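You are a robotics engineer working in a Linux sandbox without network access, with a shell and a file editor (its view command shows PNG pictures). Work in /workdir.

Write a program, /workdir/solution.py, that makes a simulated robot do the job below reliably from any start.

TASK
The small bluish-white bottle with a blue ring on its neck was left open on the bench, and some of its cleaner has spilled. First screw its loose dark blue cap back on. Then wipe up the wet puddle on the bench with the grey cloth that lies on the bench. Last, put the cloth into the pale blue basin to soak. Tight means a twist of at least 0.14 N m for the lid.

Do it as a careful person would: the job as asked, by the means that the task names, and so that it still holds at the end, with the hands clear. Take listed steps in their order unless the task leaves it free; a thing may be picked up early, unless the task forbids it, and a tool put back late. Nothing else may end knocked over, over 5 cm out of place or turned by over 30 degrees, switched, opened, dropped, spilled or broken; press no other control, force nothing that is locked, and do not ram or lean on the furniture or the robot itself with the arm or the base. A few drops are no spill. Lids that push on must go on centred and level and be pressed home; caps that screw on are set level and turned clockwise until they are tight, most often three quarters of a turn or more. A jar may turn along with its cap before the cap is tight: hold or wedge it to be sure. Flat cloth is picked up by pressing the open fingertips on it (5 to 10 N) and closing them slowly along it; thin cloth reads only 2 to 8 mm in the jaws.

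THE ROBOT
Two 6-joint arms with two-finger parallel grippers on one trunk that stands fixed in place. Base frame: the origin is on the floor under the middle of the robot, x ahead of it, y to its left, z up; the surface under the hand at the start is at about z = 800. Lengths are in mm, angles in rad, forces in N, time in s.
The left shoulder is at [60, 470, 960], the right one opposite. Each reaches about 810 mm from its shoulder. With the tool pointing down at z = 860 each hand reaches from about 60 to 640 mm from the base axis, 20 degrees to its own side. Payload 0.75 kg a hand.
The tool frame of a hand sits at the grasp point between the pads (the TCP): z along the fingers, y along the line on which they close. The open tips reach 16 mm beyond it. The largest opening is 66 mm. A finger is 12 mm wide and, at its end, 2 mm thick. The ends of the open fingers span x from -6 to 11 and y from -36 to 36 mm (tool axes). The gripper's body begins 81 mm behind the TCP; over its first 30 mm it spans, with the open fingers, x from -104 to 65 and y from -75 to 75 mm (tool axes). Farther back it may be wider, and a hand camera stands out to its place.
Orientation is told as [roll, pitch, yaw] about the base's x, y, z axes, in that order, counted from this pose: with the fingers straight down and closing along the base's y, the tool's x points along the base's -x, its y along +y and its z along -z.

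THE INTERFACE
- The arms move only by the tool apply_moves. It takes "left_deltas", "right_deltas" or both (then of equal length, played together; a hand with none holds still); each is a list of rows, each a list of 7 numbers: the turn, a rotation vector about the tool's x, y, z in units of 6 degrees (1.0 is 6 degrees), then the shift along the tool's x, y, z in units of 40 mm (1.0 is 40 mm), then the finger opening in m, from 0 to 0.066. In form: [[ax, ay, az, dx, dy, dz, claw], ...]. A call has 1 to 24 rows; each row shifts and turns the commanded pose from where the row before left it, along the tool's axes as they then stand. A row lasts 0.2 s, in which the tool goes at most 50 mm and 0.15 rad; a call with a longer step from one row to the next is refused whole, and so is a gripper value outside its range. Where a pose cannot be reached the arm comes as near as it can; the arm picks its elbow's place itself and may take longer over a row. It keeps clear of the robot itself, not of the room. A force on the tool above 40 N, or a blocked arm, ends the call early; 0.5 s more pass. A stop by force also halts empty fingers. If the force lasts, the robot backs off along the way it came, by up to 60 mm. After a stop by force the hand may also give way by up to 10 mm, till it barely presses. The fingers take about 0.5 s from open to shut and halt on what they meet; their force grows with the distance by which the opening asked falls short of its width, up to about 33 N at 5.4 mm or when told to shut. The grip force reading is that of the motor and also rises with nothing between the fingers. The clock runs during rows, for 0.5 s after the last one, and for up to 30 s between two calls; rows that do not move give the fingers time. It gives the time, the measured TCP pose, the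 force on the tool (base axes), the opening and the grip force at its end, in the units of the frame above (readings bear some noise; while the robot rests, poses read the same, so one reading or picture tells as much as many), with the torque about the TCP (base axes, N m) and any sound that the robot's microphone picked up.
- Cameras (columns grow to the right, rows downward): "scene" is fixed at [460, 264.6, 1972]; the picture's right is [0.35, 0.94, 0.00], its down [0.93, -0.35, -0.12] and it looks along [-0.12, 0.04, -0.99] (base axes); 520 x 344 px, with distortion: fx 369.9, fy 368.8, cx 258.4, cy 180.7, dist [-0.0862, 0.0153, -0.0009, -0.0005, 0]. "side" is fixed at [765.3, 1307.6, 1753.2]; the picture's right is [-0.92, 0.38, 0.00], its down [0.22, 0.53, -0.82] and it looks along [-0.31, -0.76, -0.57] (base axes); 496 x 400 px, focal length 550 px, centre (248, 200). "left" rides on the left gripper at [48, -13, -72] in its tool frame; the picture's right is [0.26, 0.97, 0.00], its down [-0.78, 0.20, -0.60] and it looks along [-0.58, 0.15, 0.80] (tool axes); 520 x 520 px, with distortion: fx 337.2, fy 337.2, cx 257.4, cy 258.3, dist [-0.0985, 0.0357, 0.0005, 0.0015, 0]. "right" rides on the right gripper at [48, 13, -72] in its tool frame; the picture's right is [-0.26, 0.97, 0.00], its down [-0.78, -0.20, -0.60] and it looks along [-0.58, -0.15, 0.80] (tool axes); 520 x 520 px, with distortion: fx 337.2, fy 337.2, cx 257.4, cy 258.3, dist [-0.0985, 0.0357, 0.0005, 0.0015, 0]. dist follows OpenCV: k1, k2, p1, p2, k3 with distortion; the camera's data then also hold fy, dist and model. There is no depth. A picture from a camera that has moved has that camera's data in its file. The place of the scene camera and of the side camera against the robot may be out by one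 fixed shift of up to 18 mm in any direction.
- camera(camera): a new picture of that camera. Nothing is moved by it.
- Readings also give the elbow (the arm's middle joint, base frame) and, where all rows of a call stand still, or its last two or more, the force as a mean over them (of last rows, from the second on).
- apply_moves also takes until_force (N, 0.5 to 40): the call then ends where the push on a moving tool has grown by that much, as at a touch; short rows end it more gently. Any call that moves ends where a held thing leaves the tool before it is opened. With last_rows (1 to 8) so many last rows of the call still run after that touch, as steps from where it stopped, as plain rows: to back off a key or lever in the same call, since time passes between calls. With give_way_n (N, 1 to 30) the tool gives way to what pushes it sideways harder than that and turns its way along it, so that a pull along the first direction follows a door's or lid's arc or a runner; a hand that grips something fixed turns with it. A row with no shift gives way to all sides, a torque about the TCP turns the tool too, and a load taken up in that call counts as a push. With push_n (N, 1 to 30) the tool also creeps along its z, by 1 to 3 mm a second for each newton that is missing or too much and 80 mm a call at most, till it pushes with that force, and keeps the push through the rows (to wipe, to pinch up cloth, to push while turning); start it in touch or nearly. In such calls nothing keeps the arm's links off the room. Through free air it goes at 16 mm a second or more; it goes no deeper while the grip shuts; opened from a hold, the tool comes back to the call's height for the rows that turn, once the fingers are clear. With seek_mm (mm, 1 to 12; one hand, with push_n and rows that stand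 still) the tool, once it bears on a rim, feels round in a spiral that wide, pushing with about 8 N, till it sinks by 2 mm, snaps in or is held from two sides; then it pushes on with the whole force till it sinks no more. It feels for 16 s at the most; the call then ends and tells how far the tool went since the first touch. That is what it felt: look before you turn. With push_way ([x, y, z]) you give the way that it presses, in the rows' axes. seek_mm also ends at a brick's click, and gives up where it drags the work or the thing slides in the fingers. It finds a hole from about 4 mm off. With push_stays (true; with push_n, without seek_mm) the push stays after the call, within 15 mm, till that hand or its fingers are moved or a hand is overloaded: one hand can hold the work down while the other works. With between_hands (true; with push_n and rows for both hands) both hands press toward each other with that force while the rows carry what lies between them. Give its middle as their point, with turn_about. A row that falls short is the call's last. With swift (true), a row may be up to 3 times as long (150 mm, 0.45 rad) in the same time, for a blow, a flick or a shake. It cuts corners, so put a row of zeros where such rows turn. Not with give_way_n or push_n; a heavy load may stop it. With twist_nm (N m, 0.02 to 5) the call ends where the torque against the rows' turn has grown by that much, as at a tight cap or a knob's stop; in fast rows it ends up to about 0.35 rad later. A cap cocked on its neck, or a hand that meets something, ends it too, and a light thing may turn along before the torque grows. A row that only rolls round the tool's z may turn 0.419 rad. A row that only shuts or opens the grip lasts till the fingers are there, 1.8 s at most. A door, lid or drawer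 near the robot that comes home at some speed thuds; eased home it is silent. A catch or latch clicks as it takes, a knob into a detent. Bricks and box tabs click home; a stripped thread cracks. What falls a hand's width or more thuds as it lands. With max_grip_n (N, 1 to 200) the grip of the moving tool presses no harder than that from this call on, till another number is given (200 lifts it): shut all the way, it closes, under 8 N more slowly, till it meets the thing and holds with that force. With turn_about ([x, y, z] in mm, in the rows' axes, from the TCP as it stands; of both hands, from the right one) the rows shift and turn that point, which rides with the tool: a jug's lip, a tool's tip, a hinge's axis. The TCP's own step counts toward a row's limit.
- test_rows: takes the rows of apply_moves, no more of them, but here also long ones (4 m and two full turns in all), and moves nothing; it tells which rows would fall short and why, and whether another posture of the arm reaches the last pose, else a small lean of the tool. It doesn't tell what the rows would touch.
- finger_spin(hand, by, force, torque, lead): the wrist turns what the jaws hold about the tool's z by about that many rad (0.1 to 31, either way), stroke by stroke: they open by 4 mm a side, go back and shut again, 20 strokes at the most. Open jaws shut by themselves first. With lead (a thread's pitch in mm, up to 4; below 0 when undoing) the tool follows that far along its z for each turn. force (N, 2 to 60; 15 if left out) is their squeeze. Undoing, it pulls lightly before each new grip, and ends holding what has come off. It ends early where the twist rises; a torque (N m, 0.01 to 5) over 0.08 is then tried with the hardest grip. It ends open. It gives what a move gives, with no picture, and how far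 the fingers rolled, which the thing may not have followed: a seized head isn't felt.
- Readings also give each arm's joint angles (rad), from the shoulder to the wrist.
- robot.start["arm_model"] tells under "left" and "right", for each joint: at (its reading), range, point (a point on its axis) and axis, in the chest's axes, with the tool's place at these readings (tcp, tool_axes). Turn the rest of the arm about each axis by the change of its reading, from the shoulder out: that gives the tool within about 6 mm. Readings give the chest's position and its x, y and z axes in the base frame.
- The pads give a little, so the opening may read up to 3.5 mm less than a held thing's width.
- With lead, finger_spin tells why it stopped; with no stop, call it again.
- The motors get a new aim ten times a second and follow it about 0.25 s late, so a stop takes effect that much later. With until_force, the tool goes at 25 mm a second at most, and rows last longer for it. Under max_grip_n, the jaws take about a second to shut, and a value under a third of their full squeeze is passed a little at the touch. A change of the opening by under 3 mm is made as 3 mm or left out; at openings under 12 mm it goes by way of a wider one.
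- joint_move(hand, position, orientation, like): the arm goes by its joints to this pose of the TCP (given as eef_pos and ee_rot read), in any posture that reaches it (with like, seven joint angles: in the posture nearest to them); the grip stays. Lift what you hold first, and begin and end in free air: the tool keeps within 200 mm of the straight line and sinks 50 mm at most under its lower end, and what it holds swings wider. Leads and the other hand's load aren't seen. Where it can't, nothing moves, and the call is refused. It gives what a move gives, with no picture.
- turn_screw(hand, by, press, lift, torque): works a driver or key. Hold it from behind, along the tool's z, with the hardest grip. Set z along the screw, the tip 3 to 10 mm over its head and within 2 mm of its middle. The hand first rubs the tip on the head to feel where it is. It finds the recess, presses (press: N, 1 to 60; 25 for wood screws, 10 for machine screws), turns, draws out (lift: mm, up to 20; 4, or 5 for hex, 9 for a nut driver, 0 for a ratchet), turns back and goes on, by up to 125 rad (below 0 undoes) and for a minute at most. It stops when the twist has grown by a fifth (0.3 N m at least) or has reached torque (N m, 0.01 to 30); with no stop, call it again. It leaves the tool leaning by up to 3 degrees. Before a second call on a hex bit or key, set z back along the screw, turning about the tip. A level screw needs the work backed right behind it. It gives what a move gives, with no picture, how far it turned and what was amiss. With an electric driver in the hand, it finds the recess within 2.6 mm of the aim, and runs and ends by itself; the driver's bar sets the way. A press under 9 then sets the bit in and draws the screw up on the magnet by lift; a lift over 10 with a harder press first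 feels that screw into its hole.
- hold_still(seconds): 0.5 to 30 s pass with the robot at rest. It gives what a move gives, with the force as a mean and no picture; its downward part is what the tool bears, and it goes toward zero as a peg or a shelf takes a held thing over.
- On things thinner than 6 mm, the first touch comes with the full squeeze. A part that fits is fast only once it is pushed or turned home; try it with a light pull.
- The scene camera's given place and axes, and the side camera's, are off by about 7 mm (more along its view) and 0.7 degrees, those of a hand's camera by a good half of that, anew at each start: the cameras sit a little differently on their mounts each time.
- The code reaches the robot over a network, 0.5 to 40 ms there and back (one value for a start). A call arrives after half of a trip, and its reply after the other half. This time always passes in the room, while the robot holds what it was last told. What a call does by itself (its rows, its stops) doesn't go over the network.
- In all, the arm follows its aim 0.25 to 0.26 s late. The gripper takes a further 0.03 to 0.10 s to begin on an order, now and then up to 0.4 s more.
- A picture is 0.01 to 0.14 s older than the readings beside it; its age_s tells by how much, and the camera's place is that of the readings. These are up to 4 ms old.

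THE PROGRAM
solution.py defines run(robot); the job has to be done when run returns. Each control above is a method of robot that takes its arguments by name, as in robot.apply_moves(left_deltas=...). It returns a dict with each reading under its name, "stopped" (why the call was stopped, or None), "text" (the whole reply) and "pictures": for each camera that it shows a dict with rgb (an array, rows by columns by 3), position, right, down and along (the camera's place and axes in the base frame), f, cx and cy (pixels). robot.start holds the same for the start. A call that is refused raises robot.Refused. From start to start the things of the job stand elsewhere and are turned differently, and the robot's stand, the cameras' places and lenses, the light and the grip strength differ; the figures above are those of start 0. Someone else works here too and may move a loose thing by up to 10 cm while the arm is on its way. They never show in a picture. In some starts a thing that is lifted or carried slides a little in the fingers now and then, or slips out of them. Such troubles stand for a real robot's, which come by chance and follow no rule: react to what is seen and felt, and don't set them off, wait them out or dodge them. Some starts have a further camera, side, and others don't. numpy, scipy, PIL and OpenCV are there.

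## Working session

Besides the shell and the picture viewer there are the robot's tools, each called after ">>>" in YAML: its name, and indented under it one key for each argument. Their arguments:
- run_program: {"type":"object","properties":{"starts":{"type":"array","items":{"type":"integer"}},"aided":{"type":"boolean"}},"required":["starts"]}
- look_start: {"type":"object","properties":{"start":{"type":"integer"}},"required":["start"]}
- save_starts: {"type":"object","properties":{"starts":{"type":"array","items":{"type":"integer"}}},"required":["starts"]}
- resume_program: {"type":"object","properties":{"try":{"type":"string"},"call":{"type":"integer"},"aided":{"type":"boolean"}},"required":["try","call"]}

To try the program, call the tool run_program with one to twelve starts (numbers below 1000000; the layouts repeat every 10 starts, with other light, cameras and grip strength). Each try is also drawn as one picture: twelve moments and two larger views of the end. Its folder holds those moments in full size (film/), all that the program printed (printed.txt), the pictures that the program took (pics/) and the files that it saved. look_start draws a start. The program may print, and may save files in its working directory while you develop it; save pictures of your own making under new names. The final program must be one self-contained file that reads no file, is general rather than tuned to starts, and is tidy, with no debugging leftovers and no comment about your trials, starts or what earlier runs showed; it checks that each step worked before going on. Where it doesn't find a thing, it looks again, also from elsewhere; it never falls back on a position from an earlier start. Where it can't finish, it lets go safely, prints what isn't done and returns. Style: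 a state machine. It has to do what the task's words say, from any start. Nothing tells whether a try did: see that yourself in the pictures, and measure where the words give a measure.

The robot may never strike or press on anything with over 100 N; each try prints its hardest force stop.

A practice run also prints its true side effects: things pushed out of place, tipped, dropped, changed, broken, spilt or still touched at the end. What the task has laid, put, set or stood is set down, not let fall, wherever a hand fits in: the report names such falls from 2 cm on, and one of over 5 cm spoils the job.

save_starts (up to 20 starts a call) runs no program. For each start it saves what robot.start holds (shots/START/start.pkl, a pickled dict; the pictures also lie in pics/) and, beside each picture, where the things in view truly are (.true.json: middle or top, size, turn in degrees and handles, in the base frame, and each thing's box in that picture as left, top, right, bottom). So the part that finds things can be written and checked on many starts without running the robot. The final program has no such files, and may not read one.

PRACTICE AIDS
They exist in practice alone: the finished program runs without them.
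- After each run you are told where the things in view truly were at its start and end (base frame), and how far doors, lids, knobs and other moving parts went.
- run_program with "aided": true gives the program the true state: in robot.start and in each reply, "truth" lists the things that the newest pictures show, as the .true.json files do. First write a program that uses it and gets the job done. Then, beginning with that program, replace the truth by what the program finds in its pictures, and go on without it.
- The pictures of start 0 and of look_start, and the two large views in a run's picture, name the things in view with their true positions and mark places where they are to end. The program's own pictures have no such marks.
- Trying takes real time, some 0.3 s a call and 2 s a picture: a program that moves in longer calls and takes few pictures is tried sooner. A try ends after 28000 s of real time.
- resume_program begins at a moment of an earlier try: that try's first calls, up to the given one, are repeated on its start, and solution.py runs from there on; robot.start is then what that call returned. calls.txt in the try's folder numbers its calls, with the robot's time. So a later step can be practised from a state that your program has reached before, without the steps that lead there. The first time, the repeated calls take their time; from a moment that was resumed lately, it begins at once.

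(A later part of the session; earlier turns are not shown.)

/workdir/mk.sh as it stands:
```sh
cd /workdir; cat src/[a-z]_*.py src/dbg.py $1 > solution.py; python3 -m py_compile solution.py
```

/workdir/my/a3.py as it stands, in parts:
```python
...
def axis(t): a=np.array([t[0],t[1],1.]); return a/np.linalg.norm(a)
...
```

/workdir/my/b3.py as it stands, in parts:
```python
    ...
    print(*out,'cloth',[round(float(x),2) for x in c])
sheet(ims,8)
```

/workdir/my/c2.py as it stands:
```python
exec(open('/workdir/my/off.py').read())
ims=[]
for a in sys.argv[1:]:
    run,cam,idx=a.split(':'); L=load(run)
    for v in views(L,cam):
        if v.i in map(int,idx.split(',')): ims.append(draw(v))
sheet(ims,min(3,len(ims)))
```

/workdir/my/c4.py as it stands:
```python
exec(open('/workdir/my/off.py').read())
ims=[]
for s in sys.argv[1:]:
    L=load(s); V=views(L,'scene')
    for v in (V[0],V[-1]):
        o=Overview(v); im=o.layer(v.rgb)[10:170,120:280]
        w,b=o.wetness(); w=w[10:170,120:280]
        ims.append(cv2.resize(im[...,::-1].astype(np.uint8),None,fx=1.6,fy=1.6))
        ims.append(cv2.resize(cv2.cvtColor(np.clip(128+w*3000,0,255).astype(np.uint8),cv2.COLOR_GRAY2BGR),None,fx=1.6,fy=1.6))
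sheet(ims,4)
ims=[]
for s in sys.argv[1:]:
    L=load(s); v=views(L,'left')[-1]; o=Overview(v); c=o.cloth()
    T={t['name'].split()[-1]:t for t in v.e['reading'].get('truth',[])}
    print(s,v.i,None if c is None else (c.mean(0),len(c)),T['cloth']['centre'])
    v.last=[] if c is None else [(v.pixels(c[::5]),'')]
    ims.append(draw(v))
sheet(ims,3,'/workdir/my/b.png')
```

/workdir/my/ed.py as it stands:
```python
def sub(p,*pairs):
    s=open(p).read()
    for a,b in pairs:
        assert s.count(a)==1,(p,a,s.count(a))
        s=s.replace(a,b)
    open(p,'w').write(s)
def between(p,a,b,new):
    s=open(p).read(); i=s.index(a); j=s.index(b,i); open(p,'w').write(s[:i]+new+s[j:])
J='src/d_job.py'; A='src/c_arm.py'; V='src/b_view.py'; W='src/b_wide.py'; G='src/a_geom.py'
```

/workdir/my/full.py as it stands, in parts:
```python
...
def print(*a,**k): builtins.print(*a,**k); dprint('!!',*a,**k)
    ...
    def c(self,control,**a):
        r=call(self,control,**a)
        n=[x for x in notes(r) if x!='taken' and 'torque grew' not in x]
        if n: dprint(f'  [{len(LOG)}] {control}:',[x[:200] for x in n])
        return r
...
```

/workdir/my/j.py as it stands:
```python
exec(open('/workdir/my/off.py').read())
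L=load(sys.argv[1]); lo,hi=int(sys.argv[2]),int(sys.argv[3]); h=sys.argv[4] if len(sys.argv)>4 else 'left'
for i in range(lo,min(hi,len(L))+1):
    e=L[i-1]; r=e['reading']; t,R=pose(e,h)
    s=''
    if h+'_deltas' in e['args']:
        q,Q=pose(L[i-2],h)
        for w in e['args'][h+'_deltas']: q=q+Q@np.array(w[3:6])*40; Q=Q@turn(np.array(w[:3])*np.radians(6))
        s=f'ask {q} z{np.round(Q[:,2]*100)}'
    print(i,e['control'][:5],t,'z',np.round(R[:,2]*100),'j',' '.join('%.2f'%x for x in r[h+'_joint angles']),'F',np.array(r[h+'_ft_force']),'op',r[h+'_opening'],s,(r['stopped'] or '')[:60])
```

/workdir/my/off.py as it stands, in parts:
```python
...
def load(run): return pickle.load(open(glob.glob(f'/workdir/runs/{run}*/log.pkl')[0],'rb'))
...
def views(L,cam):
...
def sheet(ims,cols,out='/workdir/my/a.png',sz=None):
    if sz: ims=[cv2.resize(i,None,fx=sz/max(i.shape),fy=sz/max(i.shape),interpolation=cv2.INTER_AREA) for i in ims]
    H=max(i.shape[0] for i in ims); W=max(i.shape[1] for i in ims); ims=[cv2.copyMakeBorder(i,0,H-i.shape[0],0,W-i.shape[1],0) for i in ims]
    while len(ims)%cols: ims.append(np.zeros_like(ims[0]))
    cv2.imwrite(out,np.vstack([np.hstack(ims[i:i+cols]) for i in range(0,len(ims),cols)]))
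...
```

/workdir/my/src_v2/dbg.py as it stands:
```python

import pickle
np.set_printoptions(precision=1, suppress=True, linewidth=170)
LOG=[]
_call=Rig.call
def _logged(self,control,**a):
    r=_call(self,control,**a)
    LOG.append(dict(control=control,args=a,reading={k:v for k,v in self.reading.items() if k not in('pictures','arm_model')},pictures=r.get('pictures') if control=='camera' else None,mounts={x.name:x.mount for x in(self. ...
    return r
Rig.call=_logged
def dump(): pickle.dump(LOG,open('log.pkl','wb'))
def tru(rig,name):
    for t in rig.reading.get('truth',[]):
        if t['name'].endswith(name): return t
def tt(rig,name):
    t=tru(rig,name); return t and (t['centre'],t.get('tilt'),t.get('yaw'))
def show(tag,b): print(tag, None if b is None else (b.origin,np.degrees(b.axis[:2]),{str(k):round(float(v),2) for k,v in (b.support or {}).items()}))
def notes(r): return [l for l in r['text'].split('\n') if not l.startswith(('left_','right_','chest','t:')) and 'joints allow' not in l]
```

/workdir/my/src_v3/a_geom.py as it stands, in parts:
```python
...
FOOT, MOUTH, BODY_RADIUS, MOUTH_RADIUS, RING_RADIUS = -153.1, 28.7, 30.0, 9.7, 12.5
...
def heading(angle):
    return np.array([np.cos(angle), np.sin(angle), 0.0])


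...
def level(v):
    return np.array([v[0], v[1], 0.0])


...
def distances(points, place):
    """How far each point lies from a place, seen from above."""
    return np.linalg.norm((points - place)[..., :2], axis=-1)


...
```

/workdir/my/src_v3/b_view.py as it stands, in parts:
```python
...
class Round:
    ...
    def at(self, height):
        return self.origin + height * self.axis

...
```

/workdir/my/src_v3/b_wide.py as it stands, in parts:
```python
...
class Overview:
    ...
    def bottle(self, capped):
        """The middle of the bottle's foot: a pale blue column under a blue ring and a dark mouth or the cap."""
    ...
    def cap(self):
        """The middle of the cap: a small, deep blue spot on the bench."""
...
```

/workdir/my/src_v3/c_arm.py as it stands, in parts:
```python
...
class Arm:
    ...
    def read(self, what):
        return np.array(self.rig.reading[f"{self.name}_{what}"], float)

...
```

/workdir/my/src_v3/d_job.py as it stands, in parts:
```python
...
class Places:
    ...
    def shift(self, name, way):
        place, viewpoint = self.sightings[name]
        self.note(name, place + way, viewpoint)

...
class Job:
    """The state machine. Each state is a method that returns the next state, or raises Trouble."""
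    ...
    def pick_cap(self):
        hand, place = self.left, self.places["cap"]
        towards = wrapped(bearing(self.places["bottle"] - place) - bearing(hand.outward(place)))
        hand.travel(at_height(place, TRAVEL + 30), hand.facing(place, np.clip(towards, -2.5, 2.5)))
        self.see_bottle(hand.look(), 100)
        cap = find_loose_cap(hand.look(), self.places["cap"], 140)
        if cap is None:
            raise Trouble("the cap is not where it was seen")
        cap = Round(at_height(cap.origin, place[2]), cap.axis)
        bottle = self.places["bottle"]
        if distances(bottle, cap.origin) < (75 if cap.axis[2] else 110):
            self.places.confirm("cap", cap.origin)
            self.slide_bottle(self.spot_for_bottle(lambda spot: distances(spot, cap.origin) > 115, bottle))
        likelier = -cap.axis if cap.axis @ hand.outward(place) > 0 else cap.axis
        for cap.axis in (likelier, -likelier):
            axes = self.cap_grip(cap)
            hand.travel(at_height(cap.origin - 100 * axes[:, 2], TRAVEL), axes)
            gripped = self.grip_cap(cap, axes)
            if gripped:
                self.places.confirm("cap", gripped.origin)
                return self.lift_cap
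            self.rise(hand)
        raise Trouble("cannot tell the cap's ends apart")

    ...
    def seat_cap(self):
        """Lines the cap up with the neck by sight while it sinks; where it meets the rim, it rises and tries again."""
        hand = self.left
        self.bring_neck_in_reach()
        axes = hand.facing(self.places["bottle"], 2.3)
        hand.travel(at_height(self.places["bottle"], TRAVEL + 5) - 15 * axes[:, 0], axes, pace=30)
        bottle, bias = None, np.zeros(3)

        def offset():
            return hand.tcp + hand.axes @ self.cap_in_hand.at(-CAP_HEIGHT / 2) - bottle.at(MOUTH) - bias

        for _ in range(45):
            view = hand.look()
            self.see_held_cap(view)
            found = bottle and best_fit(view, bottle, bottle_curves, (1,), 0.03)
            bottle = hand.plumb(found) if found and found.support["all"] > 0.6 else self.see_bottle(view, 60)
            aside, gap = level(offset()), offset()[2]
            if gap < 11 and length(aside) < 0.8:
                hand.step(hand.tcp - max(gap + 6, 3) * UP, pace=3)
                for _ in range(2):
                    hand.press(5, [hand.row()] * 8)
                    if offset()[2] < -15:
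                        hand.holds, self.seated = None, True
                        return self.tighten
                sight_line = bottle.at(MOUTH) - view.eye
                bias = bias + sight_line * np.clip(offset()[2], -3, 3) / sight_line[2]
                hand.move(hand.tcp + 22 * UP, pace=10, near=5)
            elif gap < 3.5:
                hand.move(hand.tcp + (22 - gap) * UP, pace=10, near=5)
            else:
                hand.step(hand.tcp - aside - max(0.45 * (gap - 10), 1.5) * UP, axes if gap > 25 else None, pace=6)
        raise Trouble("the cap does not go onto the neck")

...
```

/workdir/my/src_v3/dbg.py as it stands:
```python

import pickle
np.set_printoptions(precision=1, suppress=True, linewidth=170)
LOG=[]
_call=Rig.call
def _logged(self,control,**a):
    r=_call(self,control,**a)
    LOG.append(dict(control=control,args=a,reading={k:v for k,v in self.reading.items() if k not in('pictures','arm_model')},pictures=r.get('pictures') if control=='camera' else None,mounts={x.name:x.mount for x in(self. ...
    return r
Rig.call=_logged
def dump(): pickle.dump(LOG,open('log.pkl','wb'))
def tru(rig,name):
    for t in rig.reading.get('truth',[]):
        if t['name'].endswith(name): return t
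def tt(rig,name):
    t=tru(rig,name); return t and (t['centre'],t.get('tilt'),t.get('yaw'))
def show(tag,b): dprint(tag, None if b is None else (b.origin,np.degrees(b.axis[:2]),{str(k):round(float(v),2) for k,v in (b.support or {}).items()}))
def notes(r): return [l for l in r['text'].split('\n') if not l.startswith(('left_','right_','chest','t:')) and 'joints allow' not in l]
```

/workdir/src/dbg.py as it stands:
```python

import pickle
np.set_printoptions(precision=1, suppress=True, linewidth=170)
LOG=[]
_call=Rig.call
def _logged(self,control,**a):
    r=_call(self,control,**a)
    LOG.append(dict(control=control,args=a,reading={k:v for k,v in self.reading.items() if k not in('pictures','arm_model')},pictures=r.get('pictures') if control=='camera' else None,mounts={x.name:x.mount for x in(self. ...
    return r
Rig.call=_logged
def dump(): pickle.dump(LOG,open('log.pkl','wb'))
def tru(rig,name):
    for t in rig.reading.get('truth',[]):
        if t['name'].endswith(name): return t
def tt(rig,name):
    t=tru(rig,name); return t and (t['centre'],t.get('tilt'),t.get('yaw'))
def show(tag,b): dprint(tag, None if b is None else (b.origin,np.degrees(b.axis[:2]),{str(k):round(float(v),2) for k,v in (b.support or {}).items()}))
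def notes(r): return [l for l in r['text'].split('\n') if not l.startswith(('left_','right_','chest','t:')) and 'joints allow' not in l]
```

```bash
cd /workdir && python3 my/j.py 023_start101 62 117 | grep -v camer | cut -c1-200; python3 my/c2.py 023_start101:left:63,65,67,75,90,113
```

```text
62 apply [ 321.1   50.3 1063.6] z [   7.   -1. -100.] j 1.03 0.48 0.00 0.87 -0.05 1.75 2.28 F [-12.4  23.1 -13.9] op 26.5 ask [ 320.6   45.7 1050. ] z[   5.    1. -100.] 
64 apply [ 303.    30.  1043.9] z [   7.   -2. -100.] j 1.09 0.50 0.00 0.91 -0.05 1.68 2.34 F [ 4.6 -7.6  8.1] op 26.5 ask [ 302.1   31.2 1040.5] z[   7.   -2. -100.] 
66 apply [ 300.3   30.9 1013.8] z [   6.    0. -100.] j 1.09 0.50 0.00 1.01 -0.05 1.61 2.35 F [ 11.4 -22.2   7.5] op 26.5 ask [ 299.9   33.8 1029. ] z[   7.   -3. -100.] 
68 apply [ 299.4   32.3 1009.9] z [   5.    1. -100.] j 1.09 0.50 0.00 1.02 -0.05 1.60 2.35 F [ 13.8 -25.8   7.8] op 26.5 ask [ 300.3   33.2 1012.3] z[   6.    0. -100.] 
70 apply [ 298.7   33.5 1007. ] z [   5.    1. -100.] j 1.09 0.49 0.00 1.04 -0.05 1.59 2.34 F [ 12.2 -25.3   6.5] op 26.5 ask [ 300.4   33.5 1008.4] z[   5.    1. -100.] 
72 apply [ 300.1   34.5 1007.2] z [   5.    1. -100.] j 1.09 0.49 0.00 1.05 -0.05 1.59 2.34 F [ 3.2 -6.5 -1. ] op 26.5 ask [ 300.5   33.9 1005.5] z[   5.    1. -100.] 
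74 apply [ 300.9   34.3 1007.9] z [   5.    0. -100.] j 1.09 0.49 0.00 1.05 -0.05 1.58 2.34 F [  5.  -12.1   1.6] op 26.5 ask [ 300.6   33.8 1005.7] z[   5.    1. -100.] 
76 apply [ 301.9   32.4 1002.8] z [   6.   -1. -100.] j 1.09 0.48 0.00 1.07 -0.05 1.55 2.34 F [ 10.2 -21.3  11.5] op 26.5 ask [300.9  34.3 995.5] z[   5.    0. -100.] 
77 apply [ 301.9   32.6 1002.9] z [   6.   -2. -100.] j 1.09 0.48 0.00 1.09 -0.05 1.53 2.34 F [ 11.  -19.   13.7] op 26.5 ask [ 301.9   32.4 1002.8] z[   6.   -1. -100.] 
78 apply [ 302.1   32.4 1002.8] z [   7.   -2. -100.] j 1.09 0.47 0.00 1.09 -0.05 1.53 2.34 F [  8.3 -16.9  16.3] op 26.5 ask [ 301.9   32.6 1002.9] z[   6.   -2. -100.] 
79 apply [ 300.2   35.7 1015.3] z [   6.   -1. -100.] j 1.09 0.47 0.00 1.05 -0.05 1.59 2.34 F [ -8.   15.1 -10.2] op 26.5 ask [ 302.1   32.4 1024.8] z[   7.   -2. -100.] 
80 apply [ 302.    32.3 1031.2] z [   7.   -3. -100.] j 1.08 0.47 0.00 0.99 -0.05 1.61 2.33 F [-11.4  21.  -10.7] op 26.5 ask [ 302.1   32.4 1024.8] z[   7.   -2. -100.] 
81 apply [ 303.2   31.  1029.6] z [   7.   -3. -100.] j 1.08 0.47 0.00 1.00 -0.05 1.60 2.33 F [-2.3  5.4  0.4] op 26.5 ask [ 302.1   32.4 1024.8] z[   7.   -2. -100.] 
83 apply [ 300.4   34.2 1018.7] z [   6.   -1. -100.] j 1.08 0.48 0.00 1.03 -0.04 1.59 2.33 F [  4.5 -10.3   7.6] op 26.5 ask [ 300.2   33.9 1021.7] z[   6.   -2. -100.] 
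85 apply [ 300.8   34.3 1016. ] z [   6.   -1. -100.] j 1.08 0.48 0.00 1.04 -0.04 1.59 2.33 F [  5.7 -11.6   7.5] op 26.5 ask [ 300.7   33.7 1015.9] z[   6.   -1. -100.] 
87 apply [ 300.8   34.  1015.3] z [   6.   -1. -100.] j 1.08 0.48 0.00 1.04 -0.04 1.58 2.33 F [ 1.4 -2.4  5.6] op 26.5 ask [ 300.9   34.  1014.3] z[   6.   -1. -100.] 
89 apply [ 300.9   33.8 1013. ] z [   6.   -1. -100.] j 1.08 0.48 0.00 1.05 -0.04 1.58 2.33 F [ 4.7 -9.6  7.5] op 26.5 ask [ 300.8   33.9 1013.8] z[   6.   -1. -100.] 
91 apply [ 301.6   33.2 1002.5] z [   6.   -2. -100.] j 1.08 0.47 0.00 1.10 -0.04 1.52 2.33 F [  9.2 -17.2  19. ] op 26.5 ask [300.9  33.8 996.1] z[   6.   -1. -100.] 
92 apply [ 301.6   33.2 1002.5] z [   6.   -3. -100.] j 1.08 0.47 0.00 1.10 -0.04 1.52 2.33 F [ 1.1 -2.6  8.6] op 26.3 ask [ 301.6   33.2 1002.5] z[   6.   -2. -100.] 
93 apply [ 301.6   33.2 1002.4] z [   7.   -3. -100.] j 1.08 0.46 0.00 1.11 -0.04 1.51 2.34 F [  9.3 -16.5  21.1] op 26.3 ask [ 301.6   33.2 1002.5] z[   6.   -3. -100.] 
94 apply [ 299.9   35.7 1013.3] z [   5.   -1. -100.] j 1.08 0.47 0.00 1.06 -0.04 1.57 2.33 F [-12.3  21.   -9.5] op 26.3 ask [ 301.6   33.2 1024.4] z[   7.   -3. -100.] 
95 apply [ 302.4   33.1 1021.5] z [   7.   -2. -100.] j 1.08 0.47 0.00 1.02 -0.04 1.59 2.33 F [-10.3  18.9 -10.2] op 26.3 ask [ 301.6   33.2 1024.4] z[   7.   -3. -100.] 
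97 apply [ 302.8   32.3 1020. ] z [   7.   -3. -100.] j 1.08 0.47 0.00 1.03 -0.05 1.58 2.33 F [  6.3 -11.7   7.5] op 26.3 ask [ 300.5   33.8 1017.2] z[   7.   -2. -100.] 
99 apply [ 300.5   33.7 1010.3] z [   6.   -1. -100.] j 1.09 0.47 0.00 1.06 -0.05 1.56 2.34 F [  9.4 -17.2   7.4] op 26.3 ask [ 300.4   33.8 1016.3] z[   7.   -3. -100.] 
101 apply [ 300.8   32.8 1002.5] z [   7.   -3. -100.] j 1.09 0.46 0.00 1.11 -0.05 1.50 2.34 F [  9.9 -19.8  14.2] op 26.3 ask [300.5  33.7 996.4] z[   6.   -1. -100.] 
102 apply [ 300.6   32.8 1002.5] z [   7.   -4. -100.] j 1.09 0.46 0.00 1.12 -0.05 1.50 2.34 F [ 10.6 -18.1  15. ] op 26.3 ask [ 300.8   32.8 1002.5] z[   7.   -3. -100.] 
103 apply [ 300.4   32.9 1002.5] z [   7.   -4. -100.] j 1.09 0.46 0.00 1.12 -0.05 1.50 2.34 F [ 10.2 -15.7  13.5] op 26.3 ask [ 300.6   32.8 1002.5] z[   7.   -4. -100.] 
104 apply [ 299.1   34.8 1020.1] z [   7.   -3. -100.] j 1.09 0.46 0.00 1.06 -0.05 1.57 2.34 F [ -9.7  19.5 -10. ] op 26.3 ask [ 300.4   32.9 1024.5] z[   7.   -4. -100.] 
106 apply [ 298.9   34.4 1020.8] z [   7.   -3. -100.] j 1.09 0.46 0.00 1.06 -0.05 1.57 2.34 F [-6.1 13.3 -3.3] op 26.3 ask [ 300.8   33.9 1016.5] z[   7.   -3. -100.] 
108 apply [ 300.3   32.5 1020.7] z [   7.   -4. -100.] j 1.09 0.46 0.00 1.06 -0.05 1.56 2.34 F [-2.5  3.2  4.3] op 26.3 ask [ 300.6   33.9 1016.9] z[   7.   -3. -100.] 
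110 apply [ 300.9   32.3 1016.6] z [   7.   -4. -100.] j 1.09 0.46 0.00 1.07 -0.05 1.54 2.34 F [ 2.9 -7.1  6.9] op 26.3 ask [ 300.4   33.8 1017. ] z[   7.   -4. -100.] 
112 apply [ 300.5   33.3 1011. ] z [   7.   -3. -100.] j 1.09 0.46 0.00 1.09 -0.05 1.53 2.34 F [  5.4 -10.5   7.5] op 26.3 ask [ 300.3   33.9 1014.7] z[   7.   -4. -100.] 
114 apply [ 300.6   33.  1001.3] z [   7.   -4. -100.] j 1.09 0.45 0.00 1.13 -0.04 1.49 2.34 F [  7.3 -15.8  16.9] op 26.5 ask [300.5  33.3 996.3] z[   7.   -3. -100.] 
115 apply [300.4  33.9 999. ] z [   7.   -4. -100.] j 1.08 0.45 0.00 1.14 -0.04 1.48 2.34 F [ 0.  -1.   4.6] op 26.3 ask [ 300.6   33.  1001.3] z[   7.   -4. -100.] 
116 apply [301.1  34.  980.8] z [   7.   -4. -100.] j 1.08 0.45 0.00 1.20 -0.04 1.42 2.34 F [  5.7 -11.5  19.1] op 26.5 ask [300.4  33.9 999. ] z[   7.   -4. -100.] 
117 apply [301.3  33.9 980.8] z [   7.   -4. -100.] j 1.08 0.45 0.00 1.20 -0.04 1.42 2.34 F [ 5.9 -9.6 17.5] op 26.5  
```

View /workdir/my/a.png

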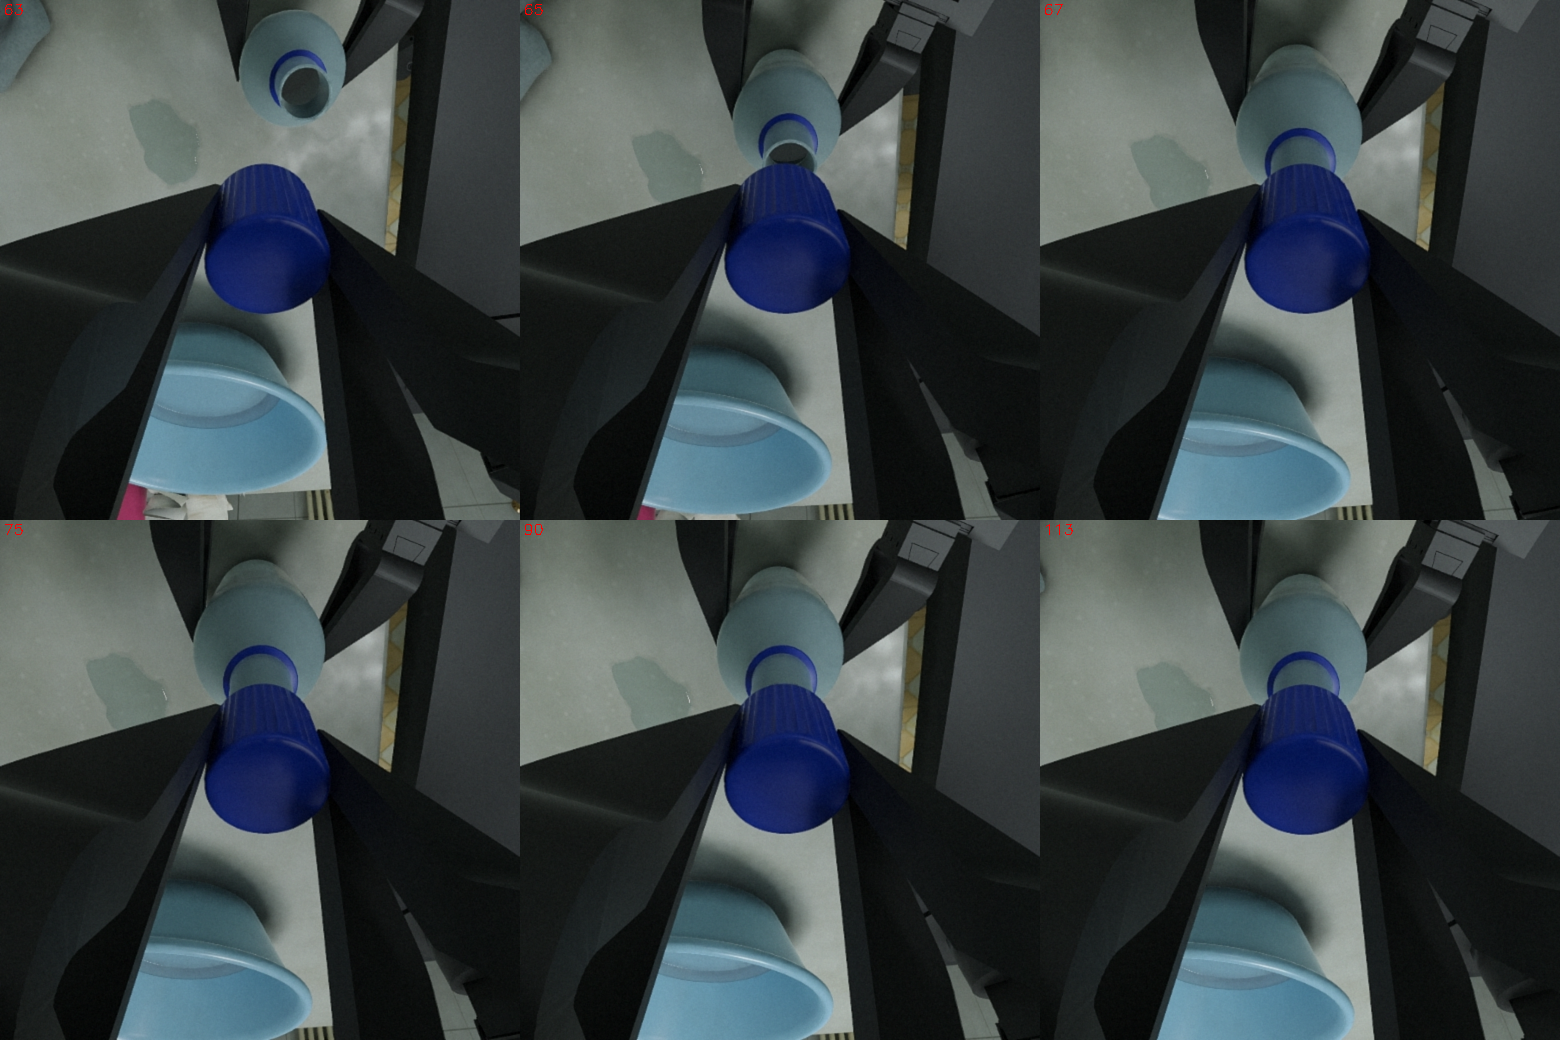

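```bash
cd /workdir && grep -l "seek" runs/*/calls.txt | head -20; grep -h "seek" runs/*/calls.txt | head -5 | cut -c1-250; grep -ih "spiral\|felt\|gave up" runs/*/printed.txt | cut -c1-260 | head -20
cat > my/h3.py <<'EOF'
exec(open('/workdir/my/off.py').read())
for d in sorted(sum((glob.glob(f'runs/{r}_*') for r in sys.argv[1:]),[])):
    try: L=pickle.load(open(d+'/log.pkl','rb'))
    except Exception: continue
    out=[]
    for i,e in enumerate(L):
        if e['args'].get('push_n')==5 and L[i-1]['args'].get('push_n')!=5:
            a=np.array(L[i-2]['reading']['left_eef_pos']); b=np.array(L[i-1]['reading']['left_eef_pos']); c=np.array(e['reading']['left_eef_pos'])
            if L[i+1]['args'].get('push_n')==5: c=np.array(L[i+1]['reading']['left_eef_pos'])
            out.append(f'{b-a} {c[2]-a[2]:.0f}')
    print(d[5:],' | '.join(out))
EOF
python3 my/h3.py 017 018 022 023; grep -n "def pick_cap" -A32 my/src_v2/d_job.py
```

```text
017_start1 [  0.   -0.1 -12.2] -26
017_start2 [  0.1  -0.1 -12. ] -27
017_start4 [  0.   -0.5 -10.8] -27
017_start5 [  0.4   0.1 -11.8] -26
017_start7 [  0.   -0.5 -12.9] -29
018_start10 [ 0.4 -0.6 -8.5] -24
018_start11 [ -0.1   0.3 -11. ] -26
018_start12 [  0.4   0.2 -11. ] -26
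018_start14 
018_start15 [  0.6  -0.1 -10.2] -27
018_start17 [ -0.2  -0.8 -13.1] -26
018_start18 
018_start19 
018_start20 [ -0.4   0.3 -10.4] -26
018_start26 [-0.1  0.2 -7.2] -24
018_start28 
022_start12 [  0.6   0.8 -12.6] -26
022_start15 [ -0.3   0.2 -15.3] -31
022_start19 [  0.5  -0.2 -11.6] -26
022_start7 [  0.4   0.1 -10. ] -24
023_start100 [  0.3   0.8 -15.8] -27
023_start101 [ 1.  -1.9 -5.1] -5 | [  0.7  -0.6 -10.5] -11 | [ 0.3 -0.9 -7.8] -8 | [ 0.1 -0.3 -9.7] -30
023_start102 [  0.    0.5 -13.2] -28
023_start104 [ 0.6  0.  -9.6] -24
023_start105 [  0.1   0.  -13.9] -29
023_start106 [ -0.1   1.2 -14.8] -30
023_start107 [ -0.4   0.4 -13.7] -28
023_start108 [  0.3  -0.7 -12. ] -28
023_start109 [  0.7   1.2 -14.6] -26
023_start110 [  0.1  -0.4 -10. ] -25
023_start111 [  0.9   0.5 -12.1] -26
023_start112 [  0.7   0.8 -13.7] -29
349:    def pick_cap(self):
350-        hand, place = self.left, self.places["cap"]
351-        towards = bearing(self.places["bottle"] - place) - bearing(hand.outward(place))
352-        hand.travel(at_height(place, TRAVEL + 30), hand.facing(place, np.clip(np.angle(np.exp(1j * towards)), -2.5, 2.5)))
353-        self.see_bottle(hand.look(), 100)
354-        cap = self.see_cap(Round(self.places["cap"], UP), 140)
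355-        cap = Round(at_height(cap.origin, place[2]), UP)
356-        if hand.span(cap.origin) > CAP_SPAN:
357-            raise Trouble("the cap is out of reach")
358-        if self.cap_grip(cap.at(8))[1] < 12:
359-            self.places.confirm("cap", cap.origin)
360-            distance = max(distances(self.places["bottle"], cap.origin) + 20, 115)
361-            self.slide_bottle(self.spot_for_bottle(lambda spot: distances(spot, cap.origin) > distance))
362-        axes, _ = self.cap_grip(cap.at(8))
363-        hand.travel(at_height(cap.origin, TRAVEL), axes)
364-        self.places.confirm("cap", self.grip_cap(cap, axes).origin)
365-        hand.holds, self.cap_in_hand = "cap", Round([0, 0, 8], -UP)
366-        self.rise(hand)
367-        self.check_hold(hand)
368-        return self.seat_cap
369-
370-    def see_held_cap(self, view):
371-        """Measures where the cap sits in the fingers, and leaves it out of the view."""
372-        hand = self.left
373-        self.check_hold(hand)
374-        cap = self.see_cap(Round(hand.tcp + hand.axes @ self.cap_in_hand.origin, -hand.axes[:, 2]), 20, view)
375-        view.cover(cap.rims(CAP_RADIUS, -CAP_HEIGHT / 2, CAP_HEIGHT / 2))
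376-        self.cap_in_hand = Round((cap.origin - hand.tcp) @ hand.axes, cap.axis @ hand.axes)
377-        x, _, z = self.cap_in_hand.origin
378-        if abs(x) > 5 or z > 19 or angle_between(self.cap_in_hand.axis, -UP) > 0.14:
379-            raise Trouble("the cap has slid in the fingers")
380-
381-    def seat_cap(self):
```

```bash
cd /workdir && sed -n 74,80p runs/023_start101/calls.txt | cut -c1-200; cat my/wrap.py > my/f2.py; cat >> my/f2.py <<'EOF'
def run(robot):
    def show(r):
        T={t['name'].split()[-1]:t for t in r.get('truth',[])}
        builtins.print(r['t'],r['left_eef_pos'],r['left_ee_rot'],r['left_ft_force'],r['left_opening'],[(T[n]['centre'],T[n].get('tilt'),T[n].get('yaw')) for n in('bottle','lid') if n in T],notes(r))
    show(robot.camera(camera='left'))
    r=robot.apply_moves(left_deltas=[[0,0,0,0,0,0,0]]*8,push_n=6,seek_mm=3); show(r)
    show(robot.camera(camera='left'))
    r=robot.apply_moves(left_deltas=[[0,0,0,0,0,0,0]]*8,push_n=5); show(r)
    show(robot.camera(camera='left'))
EOF
sh mk.sh my/f2.py
```

```text
74 94.9 s apply_moves
75 94.9 s camera
76 97.7 s apply_moves
77 99.8 s apply_moves
78 101.9 s apply_moves
79 103.1 s apply_moves
80 104.0 s apply_moves
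```

>>> resume_program:
  try: "023_start101"
  call: 77
  aided: true

```text
start 101: the program crashed; ended at 100 s after 1 calls; force stops 0; side effects: tile wash is still touched; tile wash/cap is still touched; picture: runs/024_start101/film.png
truly, at the start (base frame, mm): tile wash bottle middle [297.0, 35.0, 891.0], turned -106.0 degrees; square grey cloth middle [519.0, -93.0, 818.0], its own corners [[547.0, -20.0, 803.0], [478.0, -101.0, 803.0], [532.0, -242.0, 803.0], [433.0, -72.0, 804.0]], 33% lying open; pale blue basin middle [479.0, 462.0, 866.0], turned -11.0 degrees; lid middle [310.0, 120.0, 814.0], turned -90.0 degrees
truly, at the end (base frame, mm): tile wash bottle middle [302.0, 42.0, 892.0], turned -107.0 degrees; square grey cloth middle [519.0, -93.0, 818.0], its own corners [[547.0, -20.0, 803.0], [478.0, -101.0, 803.0], [532.0, -242.0, 803.0], [433.0, -72.0, 804.0]], 33% lying open; pale blue basin middle [479.0, 462.0, 866.0], turned -11.0 degrees; lid middle [303.0, 40.0, 997.0], turned 17.0 degrees
Traceback (most recent call last):
  File "solution.py", line 1590, in run
    show(robot.camera(camera='left'))
    ~~~~^^^^^^^^^^^^^^^^^^^^^^^^^^^^^
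  File "solution.py", line 1589, in show
    builtins.print(r['t'],r['left_eef_pos'],r['left_ee_rot'],r['left_ft_force'],r['left_opening'],[(T[n]['centre'],T[n].get('tilt'),T[n].get('yaw')) for n in('bottle','lid') if n in T],notes(r))
                   ~^^^^^
KeyError: 't'
```

```bash
cd /workdir && cat my/wrap.py > my/f2.py; cat >> my/f2.py <<'EOF'
def run(robot):
    def show(r):
        T={t['name'].split()[-1]:t for t in r.get('truth',[])}
        builtins.print(*[r.get(k) for k in('t','left_eef_pos','left_ee_rot','left_ft_force','left_opening')],[(T[n]['centre'],T[n].get('tilt'),T[n].get('yaw')) for n in('bottle','lid') if n in T],notes(r))
    show(robot.camera(camera='left'))
    r=robot.apply_moves(left_deltas=[[0,0,0,0,0,0,0]]*8,push_n=6,seek_mm=3); show(r)
    show(robot.camera(camera='left'))
    r=robot.apply_moves(left_deltas=[[0,0,0,0,0,0,0]]*8,push_n=5); show(r)
    show(robot.camera(camera='left'))
EOF
sh mk.sh my/f2.py
```

```text
(no output)
```

>>> resume_program:
  try: "023_start101"
  call: 77
  aided: true

```text
start 101: the program ran to its end; ended at 119 s after 5 calls; force stops 0; side effects: tile wash is still touched; tile wash/cap is still touched; picture: runs/025_start101/film.png
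truly, at the start (base frame, mm): tile wash bottle middle [297.0, 35.0, 891.0], turned -106.0 degrees; square grey cloth middle [519.0, -93.0, 818.0], its own corners [[547.0, -20.0, 803.0], [478.0, -101.0, 803.0], [532.0, -242.0, 803.0], [433.0, -72.0, 804.0]], 33% lying open; pale blue basin middle [479.0, 462.0, 866.0], turned -11.0 degrees; lid middle [310.0, 120.0, 814.0], turned -90.0 degrees
truly, at the end (base frame, mm): tile wash bottle middle [302.0, 40.0, 892.0], turned -108.0 degrees; square grey cloth middle [519.0, -93.0, 818.0], its own corners [[547.0, -20.0, 803.0], [478.0, -101.0, 803.0], [532.0, -242.0, 803.0], [433.0, -72.0, 804.0]], 33% lying open; pale blue basin middle [479.0, 462.0, 866.0], turned -11.0 degrees; lid middle [307.0, 38.0, 997.0], turned 16.0 degrees
None None None None None [([302.0, 42.0, 892.0], 0, -107.0), ([303.0, 40.0, 997.0], 1, 17.0)] ['taken']
116.6 [306.8, 29.6, 999.9] [-0.098, 0.035, 1.252] [2.7, -5.2, 26.0] 26.7 [([303.0, 40.0, 892.0], 1, -108.0), ([309.0, 37.0, 997.0], 1, 16.0)] ['the left tool went since the first touch: [4.8, -3.2, -3.4]']
None None None None None [([303.0, 40.0, 892.0], 1, -108.0), ([309.0, 37.0, 997.0], 1, 16.0)] ['taken']
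118.7 [305.6, 30.1, 999.2] [-0.091, 0.028, 1.253] [-4.2, 6.1, 14.3] 26.5 [([302.0, 40.0, 892.0], 1, -108.0), ([307.0, 38.0, 997.0], 1, 16.0)] []
None None None None None [([302.0, 40.0, 892.0], 1, -108.0), ([307.0, 38.0, 997.0], 1, 16.0)] ['taken']
```

```bash
cd /workdir && python3 - <<'EOF'
exec(open('my/ed.py').read())
sub(J,('''        if distances(bottle, cap.origin) < (75 if cap.axis[2] else 110):''','''        if distances(bottle, cap.origin) < 105:'''),
('''distances(spot, cap.origin) > 115, bottle))''','''distances(spot, cap.origin) > 120, bottle))'''),
('''        bottle, bias = None, np.zeros(3)
''','''        bottle, bias, drift = None, np.zeros(3), np.zeros(3)  # the camera's error; how far the hand strays in a push
'''),
('''            aside, gap = level(offset()), offset()[2]
''','''            aside, gap = level(offset()) + drift, offset()[2]
'''),
('''                sight_line = bottle.at(MOUTH) - view.eye
''','''                drift = np.clip(drift + 0.5 * level(offset()), -1.2, 1.2)
                sight_line = bottle.at(MOUTH) - view.eye
'''))
s=open('my/c4.py').read(); s=s[:s.index("ims=[]\nfor s in sys.argv[1:]:\n    L=load(s); v=views(L,'left')[-1]")]
s=s.replace("for s in sys.argv[1:]:","for s in sum(([d[5:] for d in sorted(glob.glob('runs/'+a+'*'))] for a in sys.argv[1:]),[]):").replace("fx=1.6,fy=1.6","fx=1.2,fy=1.2").replace("sheet(ims,4)","sheet(ims,8)")
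open('my/c4.py','w').write(s)
EOF
python3 my/c4.py 023
```

```text
(no output)
```

View /workdir/my/a.png

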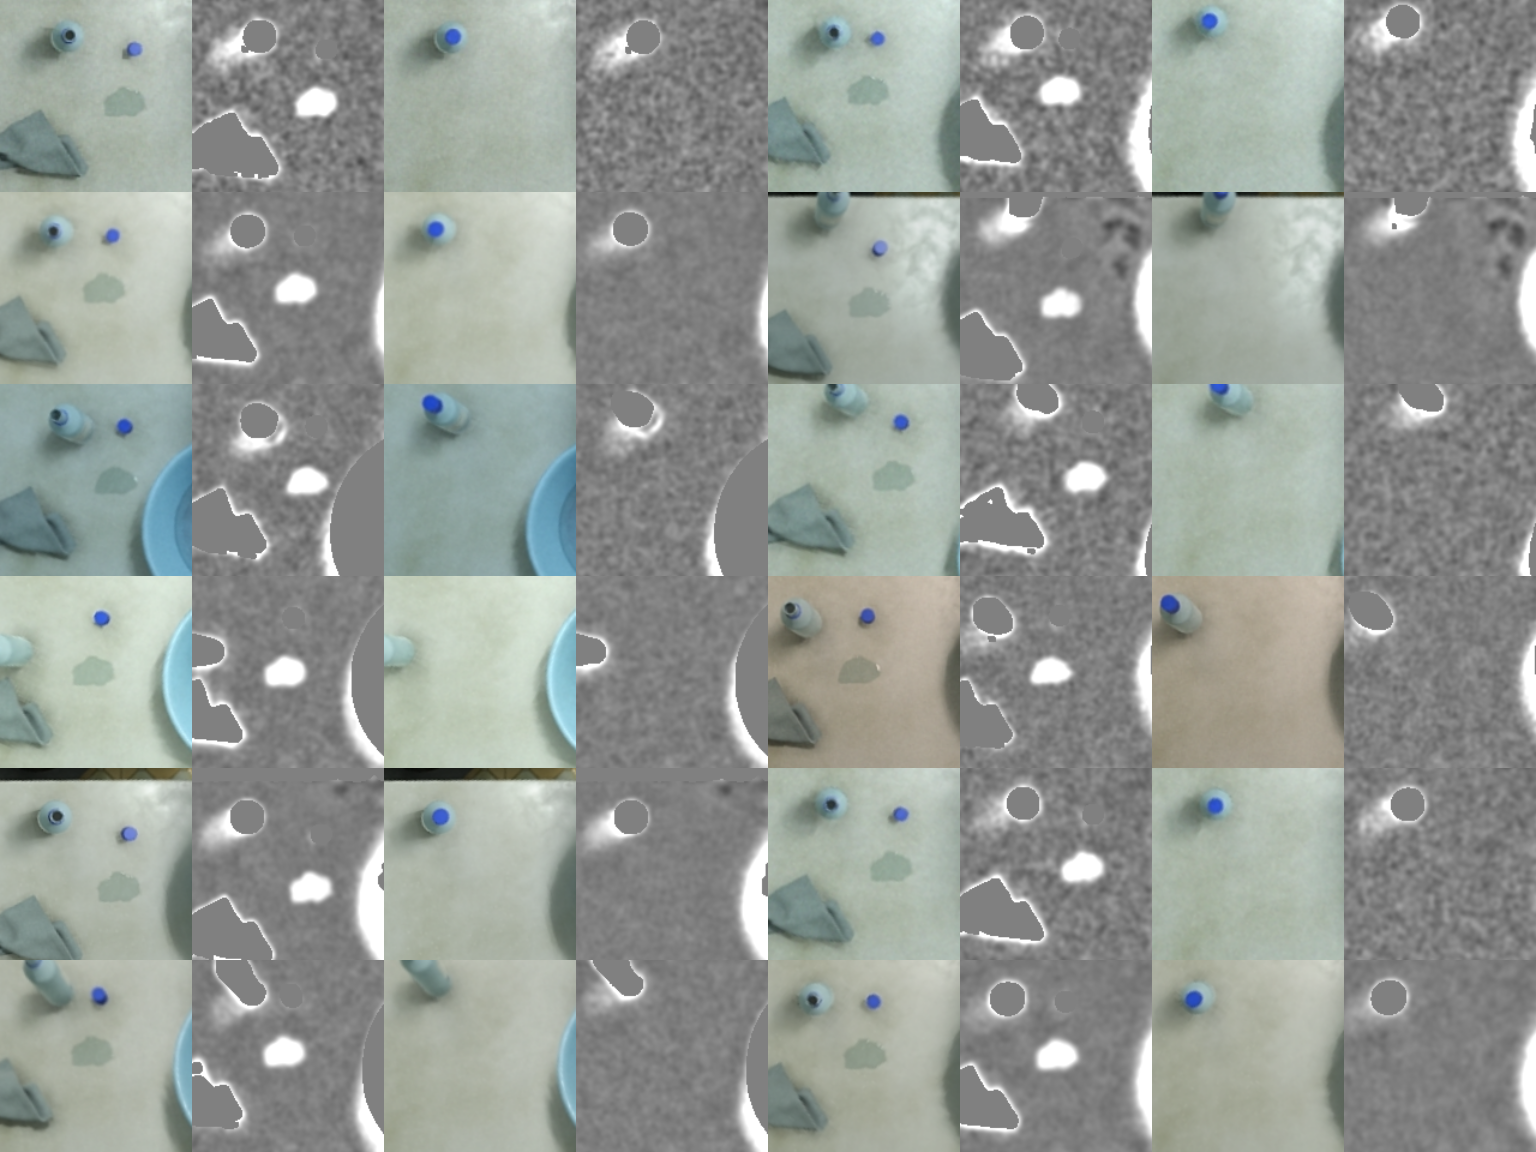

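```bash
cd /workdir && cat my/wrap.py > my/f3.py; cat >> my/f3.py <<'EOF'
def run(robot):
    job=Job(robot); rng=np.random.default_rng(int(abs(robot.start['left_eef_pos'][0])*10))
    done=set()
    def inject(state,name):
        f=getattr(job,state)
        def g(*a):
            if state not in done:
                done.add(state); w=heading(rng.uniform(0,6.28))*rng.uniform(60,100)
                print('INJECT',state,name,w); job.places.shift(name,w)
            return f(*a)
        g.__name__=state; setattr(job,state,g)
    inject('hold_bottle','bottle'); inject('pick_cap','cap'); inject('pick_cloth','cloth'); inject('inspect','basin')
    try: job.run()
    finally: dump()
EOF
sh mk.sh my/f3.py; grep -n "drift" src/d_job.py
```

```text
467:        bottle, bias, drift = None, np.zeros(3), np.zeros(3)  # the camera's error; how far the hand strays in a push
477:            aside, gap = level(offset()) + drift, offset()[2]
485:                drift = np.clip(drift + 0.5 * level(offset()), -1.2, 1.2)
```

>>> run_program:
  starts: [21,22,24,25,27,29]
  aided: true

```text
start 21: the program ran to its end; ended at 201 s after 128 calls; force stops 0; side effects: none; picture: runs/026_start21/film.png
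truly, at the start (base frame, mm): tile wash bottle middle [297.0, 35.0, 891.0], turned -106.0 degrees; square grey cloth middle [519.0, -93.0, 818.0], its own corners [[547.0, -20.0, 803.0], [478.0, -101.0, 803.0], [532.0, -242.0, 803.0], [433.0, -72.0, 804.0]], 33% lying open; pale blue basin middle [479.0, 462.0, 866.0], turned -11.0 degrees; lid middle [310.0, 120.0, 814.0], turned -90.0 degrees
truly, at the end (base frame, mm): tile wash bottle middle [289.0, 27.0, 891.0], turned -108.0 degrees; square grey cloth middle [497.0, 442.0, 827.0], its own corners [[398.0, 439.0, 807.0], [500.0, 398.0, 827.0], [489.0, 381.0, 807.0], [435.0, 401.0, 808.0]], 24% lying open; pale blue basin middle [479.0, 462.0, 866.0], turned -11.0 degrees
truly, parts that move: spray bottle trigger turns from 0 (shut) to 20 (open) degrees: -0 at the start, -0 to -0 on the way, -0 at the end
INJECT hold_bottle bottle [ 72.2 -59.2   0. ]
hold_bottle: the bottle is not where it was seen
INJECT pick_cap cap [-72.7  -3.4   0. ]
INJECT pick_cloth cloth [-56.4 -23.6   0. ]
pick_cloth: the cloth is not where it was seen
INJECT inspect basin [-97.8  -0.8   0. ]
The job is done.

start 22: the program ran to its end; ended at 192 s after 122 calls; force stops 0; side effects: none; picture: runs/026_start22/film.png
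truly, at the start (base frame, mm): tile wash bottle middle [300.0, 9.0, 891.0], turned -25.0 degrees; square grey cloth middle [519.0, -93.0, 818.0], its own corners [[547.0, -20.0, 803.0], [478.0, -101.0, 803.0], [532.0, -242.0, 803.0], [433.0, -72.0, 804.0]], 33% lying open; pale blue basin middle [441.0, 473.0, 866.0], turned -114.0 degrees; lid middle [310.0, 120.0, 814.0], turned -90.0 degrees
truly, at the end (base frame, mm): tile wash bottle middle [286.0, 2.0, 891.0], turned -24.0 degrees; square grey cloth middle [450.0, 466.0, 832.0], its own corners [[427.0, 458.0, 848.0], [417.0, 498.0, 824.0], [428.0, 487.0, 806.0], [528.0, 458.0, 825.0]], 21% lying open; pale blue basin middle [441.0, 473.0, 866.0], turned -114.0 degrees
INJECT hold_bottle bottle [-29.8 -61.3   0. ]
INJECT pick_cap cap [-20.7 -89.9   0. ]
INJECT pick_cloth cloth [16.  83.6  0. ]
INJECT inspect basin [76.7 24.4  0. ]
The job is done.

start 24: the program ran to its end; ended at 183 s after 116 calls; force stops 0; side effects: none; picture: runs/026_start24/film.png
truly, at the start (base frame, mm): tile wash bottle middle [289.0, 17.0, 891.0], turned 124.0 degrees; square grey cloth middle [569.0, -93.0, 818.0], its own corners [[597.0, -20.0, 803.0], [528.0, -101.0, 803.0], [582.0, -242.0, 803.0], [483.0, -72.0, 804.0]], 33% lying open; pale blue basin middle [424.0, 459.0, 866.0], turned -99.0 degrees; lid middle [360.0, 120.0, 814.0], turned -90.0 degrees
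truly, at the end (base frame, mm): tile wash bottle middle [285.0, 15.0, 891.0], turned 121.0 degrees; square grey cloth middle [457.0, 455.0, 829.0], its own corners [[381.0, 521.0, 807.0], [434.0, 417.0, 822.0], [425.0, 411.0, 807.0], [384.0, 455.0, 810.0]], 24% lying open; pale blue basin middle [424.0, 459.0, 866.0], turned -99.0 degrees
truly, parts that move: green bench drawer slides from 0 (shut) to 330 (open) mm: 0 at the start, 0 to 0 on the way, 0 at the end; yellow bench drawer slides from 0 (shut) to 330 (open) mm: 0 at the start, 0 to 0 on the way, 0 at the end; spray bottle trigger turns from 0 (shut) to 20 (open) degrees: -0 at the start, -0 to -0 on the way, -0 at the end; blue bench drawer slides from 0 (shut) to 330 (open) mm: 0 at the start, 0 to 0 on the way, 0 at the end
INJECT hold_bottle bottle [ 4.2 69.9  0. ]
INJECT pick_cap cap [65.8 27.   0. ]
INJECT pick_cloth cloth [ 72.2 -33.9   0. ]
fetch_cloth: the cloth is not where it was seen
INJECT inspect basin [-83.1   9.8   0. ]
The job is done.

start 25: the program ran to its end; ended at 188 s after 116 calls; force stops 0; side effects: none; picture: runs/026_start25/film.png
truly, at the start (base frame, mm): tile wash bottle middle [314.0, 76.0, 891.0], turned 118.0 degrees; square grey cloth middle [519.0, -43.0, 818.0], its own corners [[547.0, 30.0, 803.0], [478.0, -51.0, 803.0], [532.0, -192.0, 803.0], [433.0, -22.0, 804.0]], 33% lying open; pale blue basin middle [511.0, 402.0, 866.0], turned -91.0 degrees; lid middle [310.0, 170.0, 814.0], turned -90.0 degrees
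truly, at the end (base frame, mm): tile wash bottle middle [294.0, 61.0, 891.0], turned 118.0 degrees; square grey cloth middle [522.0, 400.0, 828.0], its own corners [[441.0, 405.0, 807.0], [511.0, 356.0, 821.0], [526.0, 341.0, 807.0], [448.0, 377.0, 820.0]], 22% lying open; pale blue basin middle [511.0, 402.0, 866.0], turned -91.0 degrees; lid middle [294.0, 61.0, 972.0], turned 106.0 degrees
INJECT hold_bottle bottle [-92.3  32.7   0. ]
hold_bottle: the bottle is not where it was seen
INJECT pick_cap cap [ 77.6 -37.8   0. ]
INJECT pick_cloth cloth [-61.5  63.7   0. ]
pick_cloth: the cloth is not where it was seen
INJECT inspect basin [-61.9  14.1   0. ]
The job is done.

start 27: the program ran to its end; ended at 179 s after 107 calls; force stops 0; side effects: none; picture: runs/026_start27/film.png
truly, at the start (base frame, mm): tile wash bottle middle [381.0, -53.0, 891.0], turned -20.0 degrees; square grey cloth middle [519.0, -93.0, 818.0], its own corners [[547.0, -20.0, 803.0], [478.0, -101.0, 803.0], [532.0, -242.0, 803.0], [433.0, -72.0, 804.0]], 33% lying open; pale blue basin middle [426.0, 436.0, 866.0], turned -175.0 degrees; lid middle [310.0, 120.0, 814.0], turned -90.0 degrees
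truly, at the end (base frame, mm): tile wash bottle middle [383.0, -57.0, 891.0], turned -21.0 degrees; square grey cloth middle [420.0, 366.0, 833.0], its own corners [[332.0, 388.0, 806.0], [401.0, 402.0, 806.0], [424.0, 366.0, 807.0], [354.0, 341.0, 832.0]], 24% lying open; pale blue basin middle [426.0, 436.0, 866.0], turned -175.0 degrees
truly, parts that move: green bench drawer slides from 0 (shut) to 330 (open) mm: 0 at the start, 0 to 0 on the way, 0 at the end; spray bottle trigger turns from 0 (shut) to 20 (open) degrees: -0 at the start, -0 to -0 on the way, -0 at the end
INJECT hold_bottle bottle [73.7 54.2  0. ]
INJECT pick_cap cap [-84.7  13.8   0. ]
INJECT pick_cloth cloth [-26.9 -93.2   0. ]
fetch_cloth: the cloth is not where it was seen
INJECT inspect basin [-38.5 -64.1   0. ]
The job is done.

start 29: the program ran to its end; ended at 190 s after 119 calls; force stops 0; side effects: none; picture: runs/026_start29/film.png
truly, at the start (base frame, mm): tile wash bottle middle [328.0, 17.0, 891.0], turned 3.0 degrees; square grey cloth middle [569.0, -43.0, 818.0], its own corners [[597.0, 30.0, 803.0], [528.0, -51.0, 803.0], [582.0, -193.0, 803.0], [483.0, -22.0, 804.0]], 33% lying open; pale blue basin middle [464.0, 461.0, 866.0], turned 179.0 degrees; lid middle [360.0, 170.0, 814.0], turned -90.0 degrees
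truly, at the end (base frame, mm): tile wash bottle middle [328.0, 11.0, 891.0], turned 10.0 degrees; square grey cloth middle [481.0, 470.0, 828.0], its own corners [[413.0, 469.0, 807.0], [511.0, 514.0, 808.0], [499.0, 429.0, 807.0], [455.0, 463.0, 872.0]], 24% lying open; pale blue basin middle [464.0, 461.0, 866.0], turned 179.0 degrees
truly, parts that move: yellow bench drawer slides from 0 (shut) to 330 (open) mm: 0 at the start, 0 to 0 on the way, 0 at the end; green bench drawer slides from 0 (shut) to 330 (open) mm: 0 at the start, 0 to 0 on the way, 0 at the end; spray bottle trigger turns from 0 (shut) to 20 (open) degrees: -0 at the start, -0 to -0 on the way, -0 at the end; blue bench drawer slides from 0 (shut) to 330 (open) mm: 0 at the start, 0 to 0 on the way, 0 at the end
INJECT hold_bottle bottle [-77.7  41.6   0. ]
hold_bottle: the bottle is not where it was seen
INJECT pick_cap cap [56.6 42.6  0. ]
INJECT pick_cloth cloth [-78.3   7.5   0. ]
INJECT inspect basin [ 84.3 -10.5   0. ]
The job is done.
```

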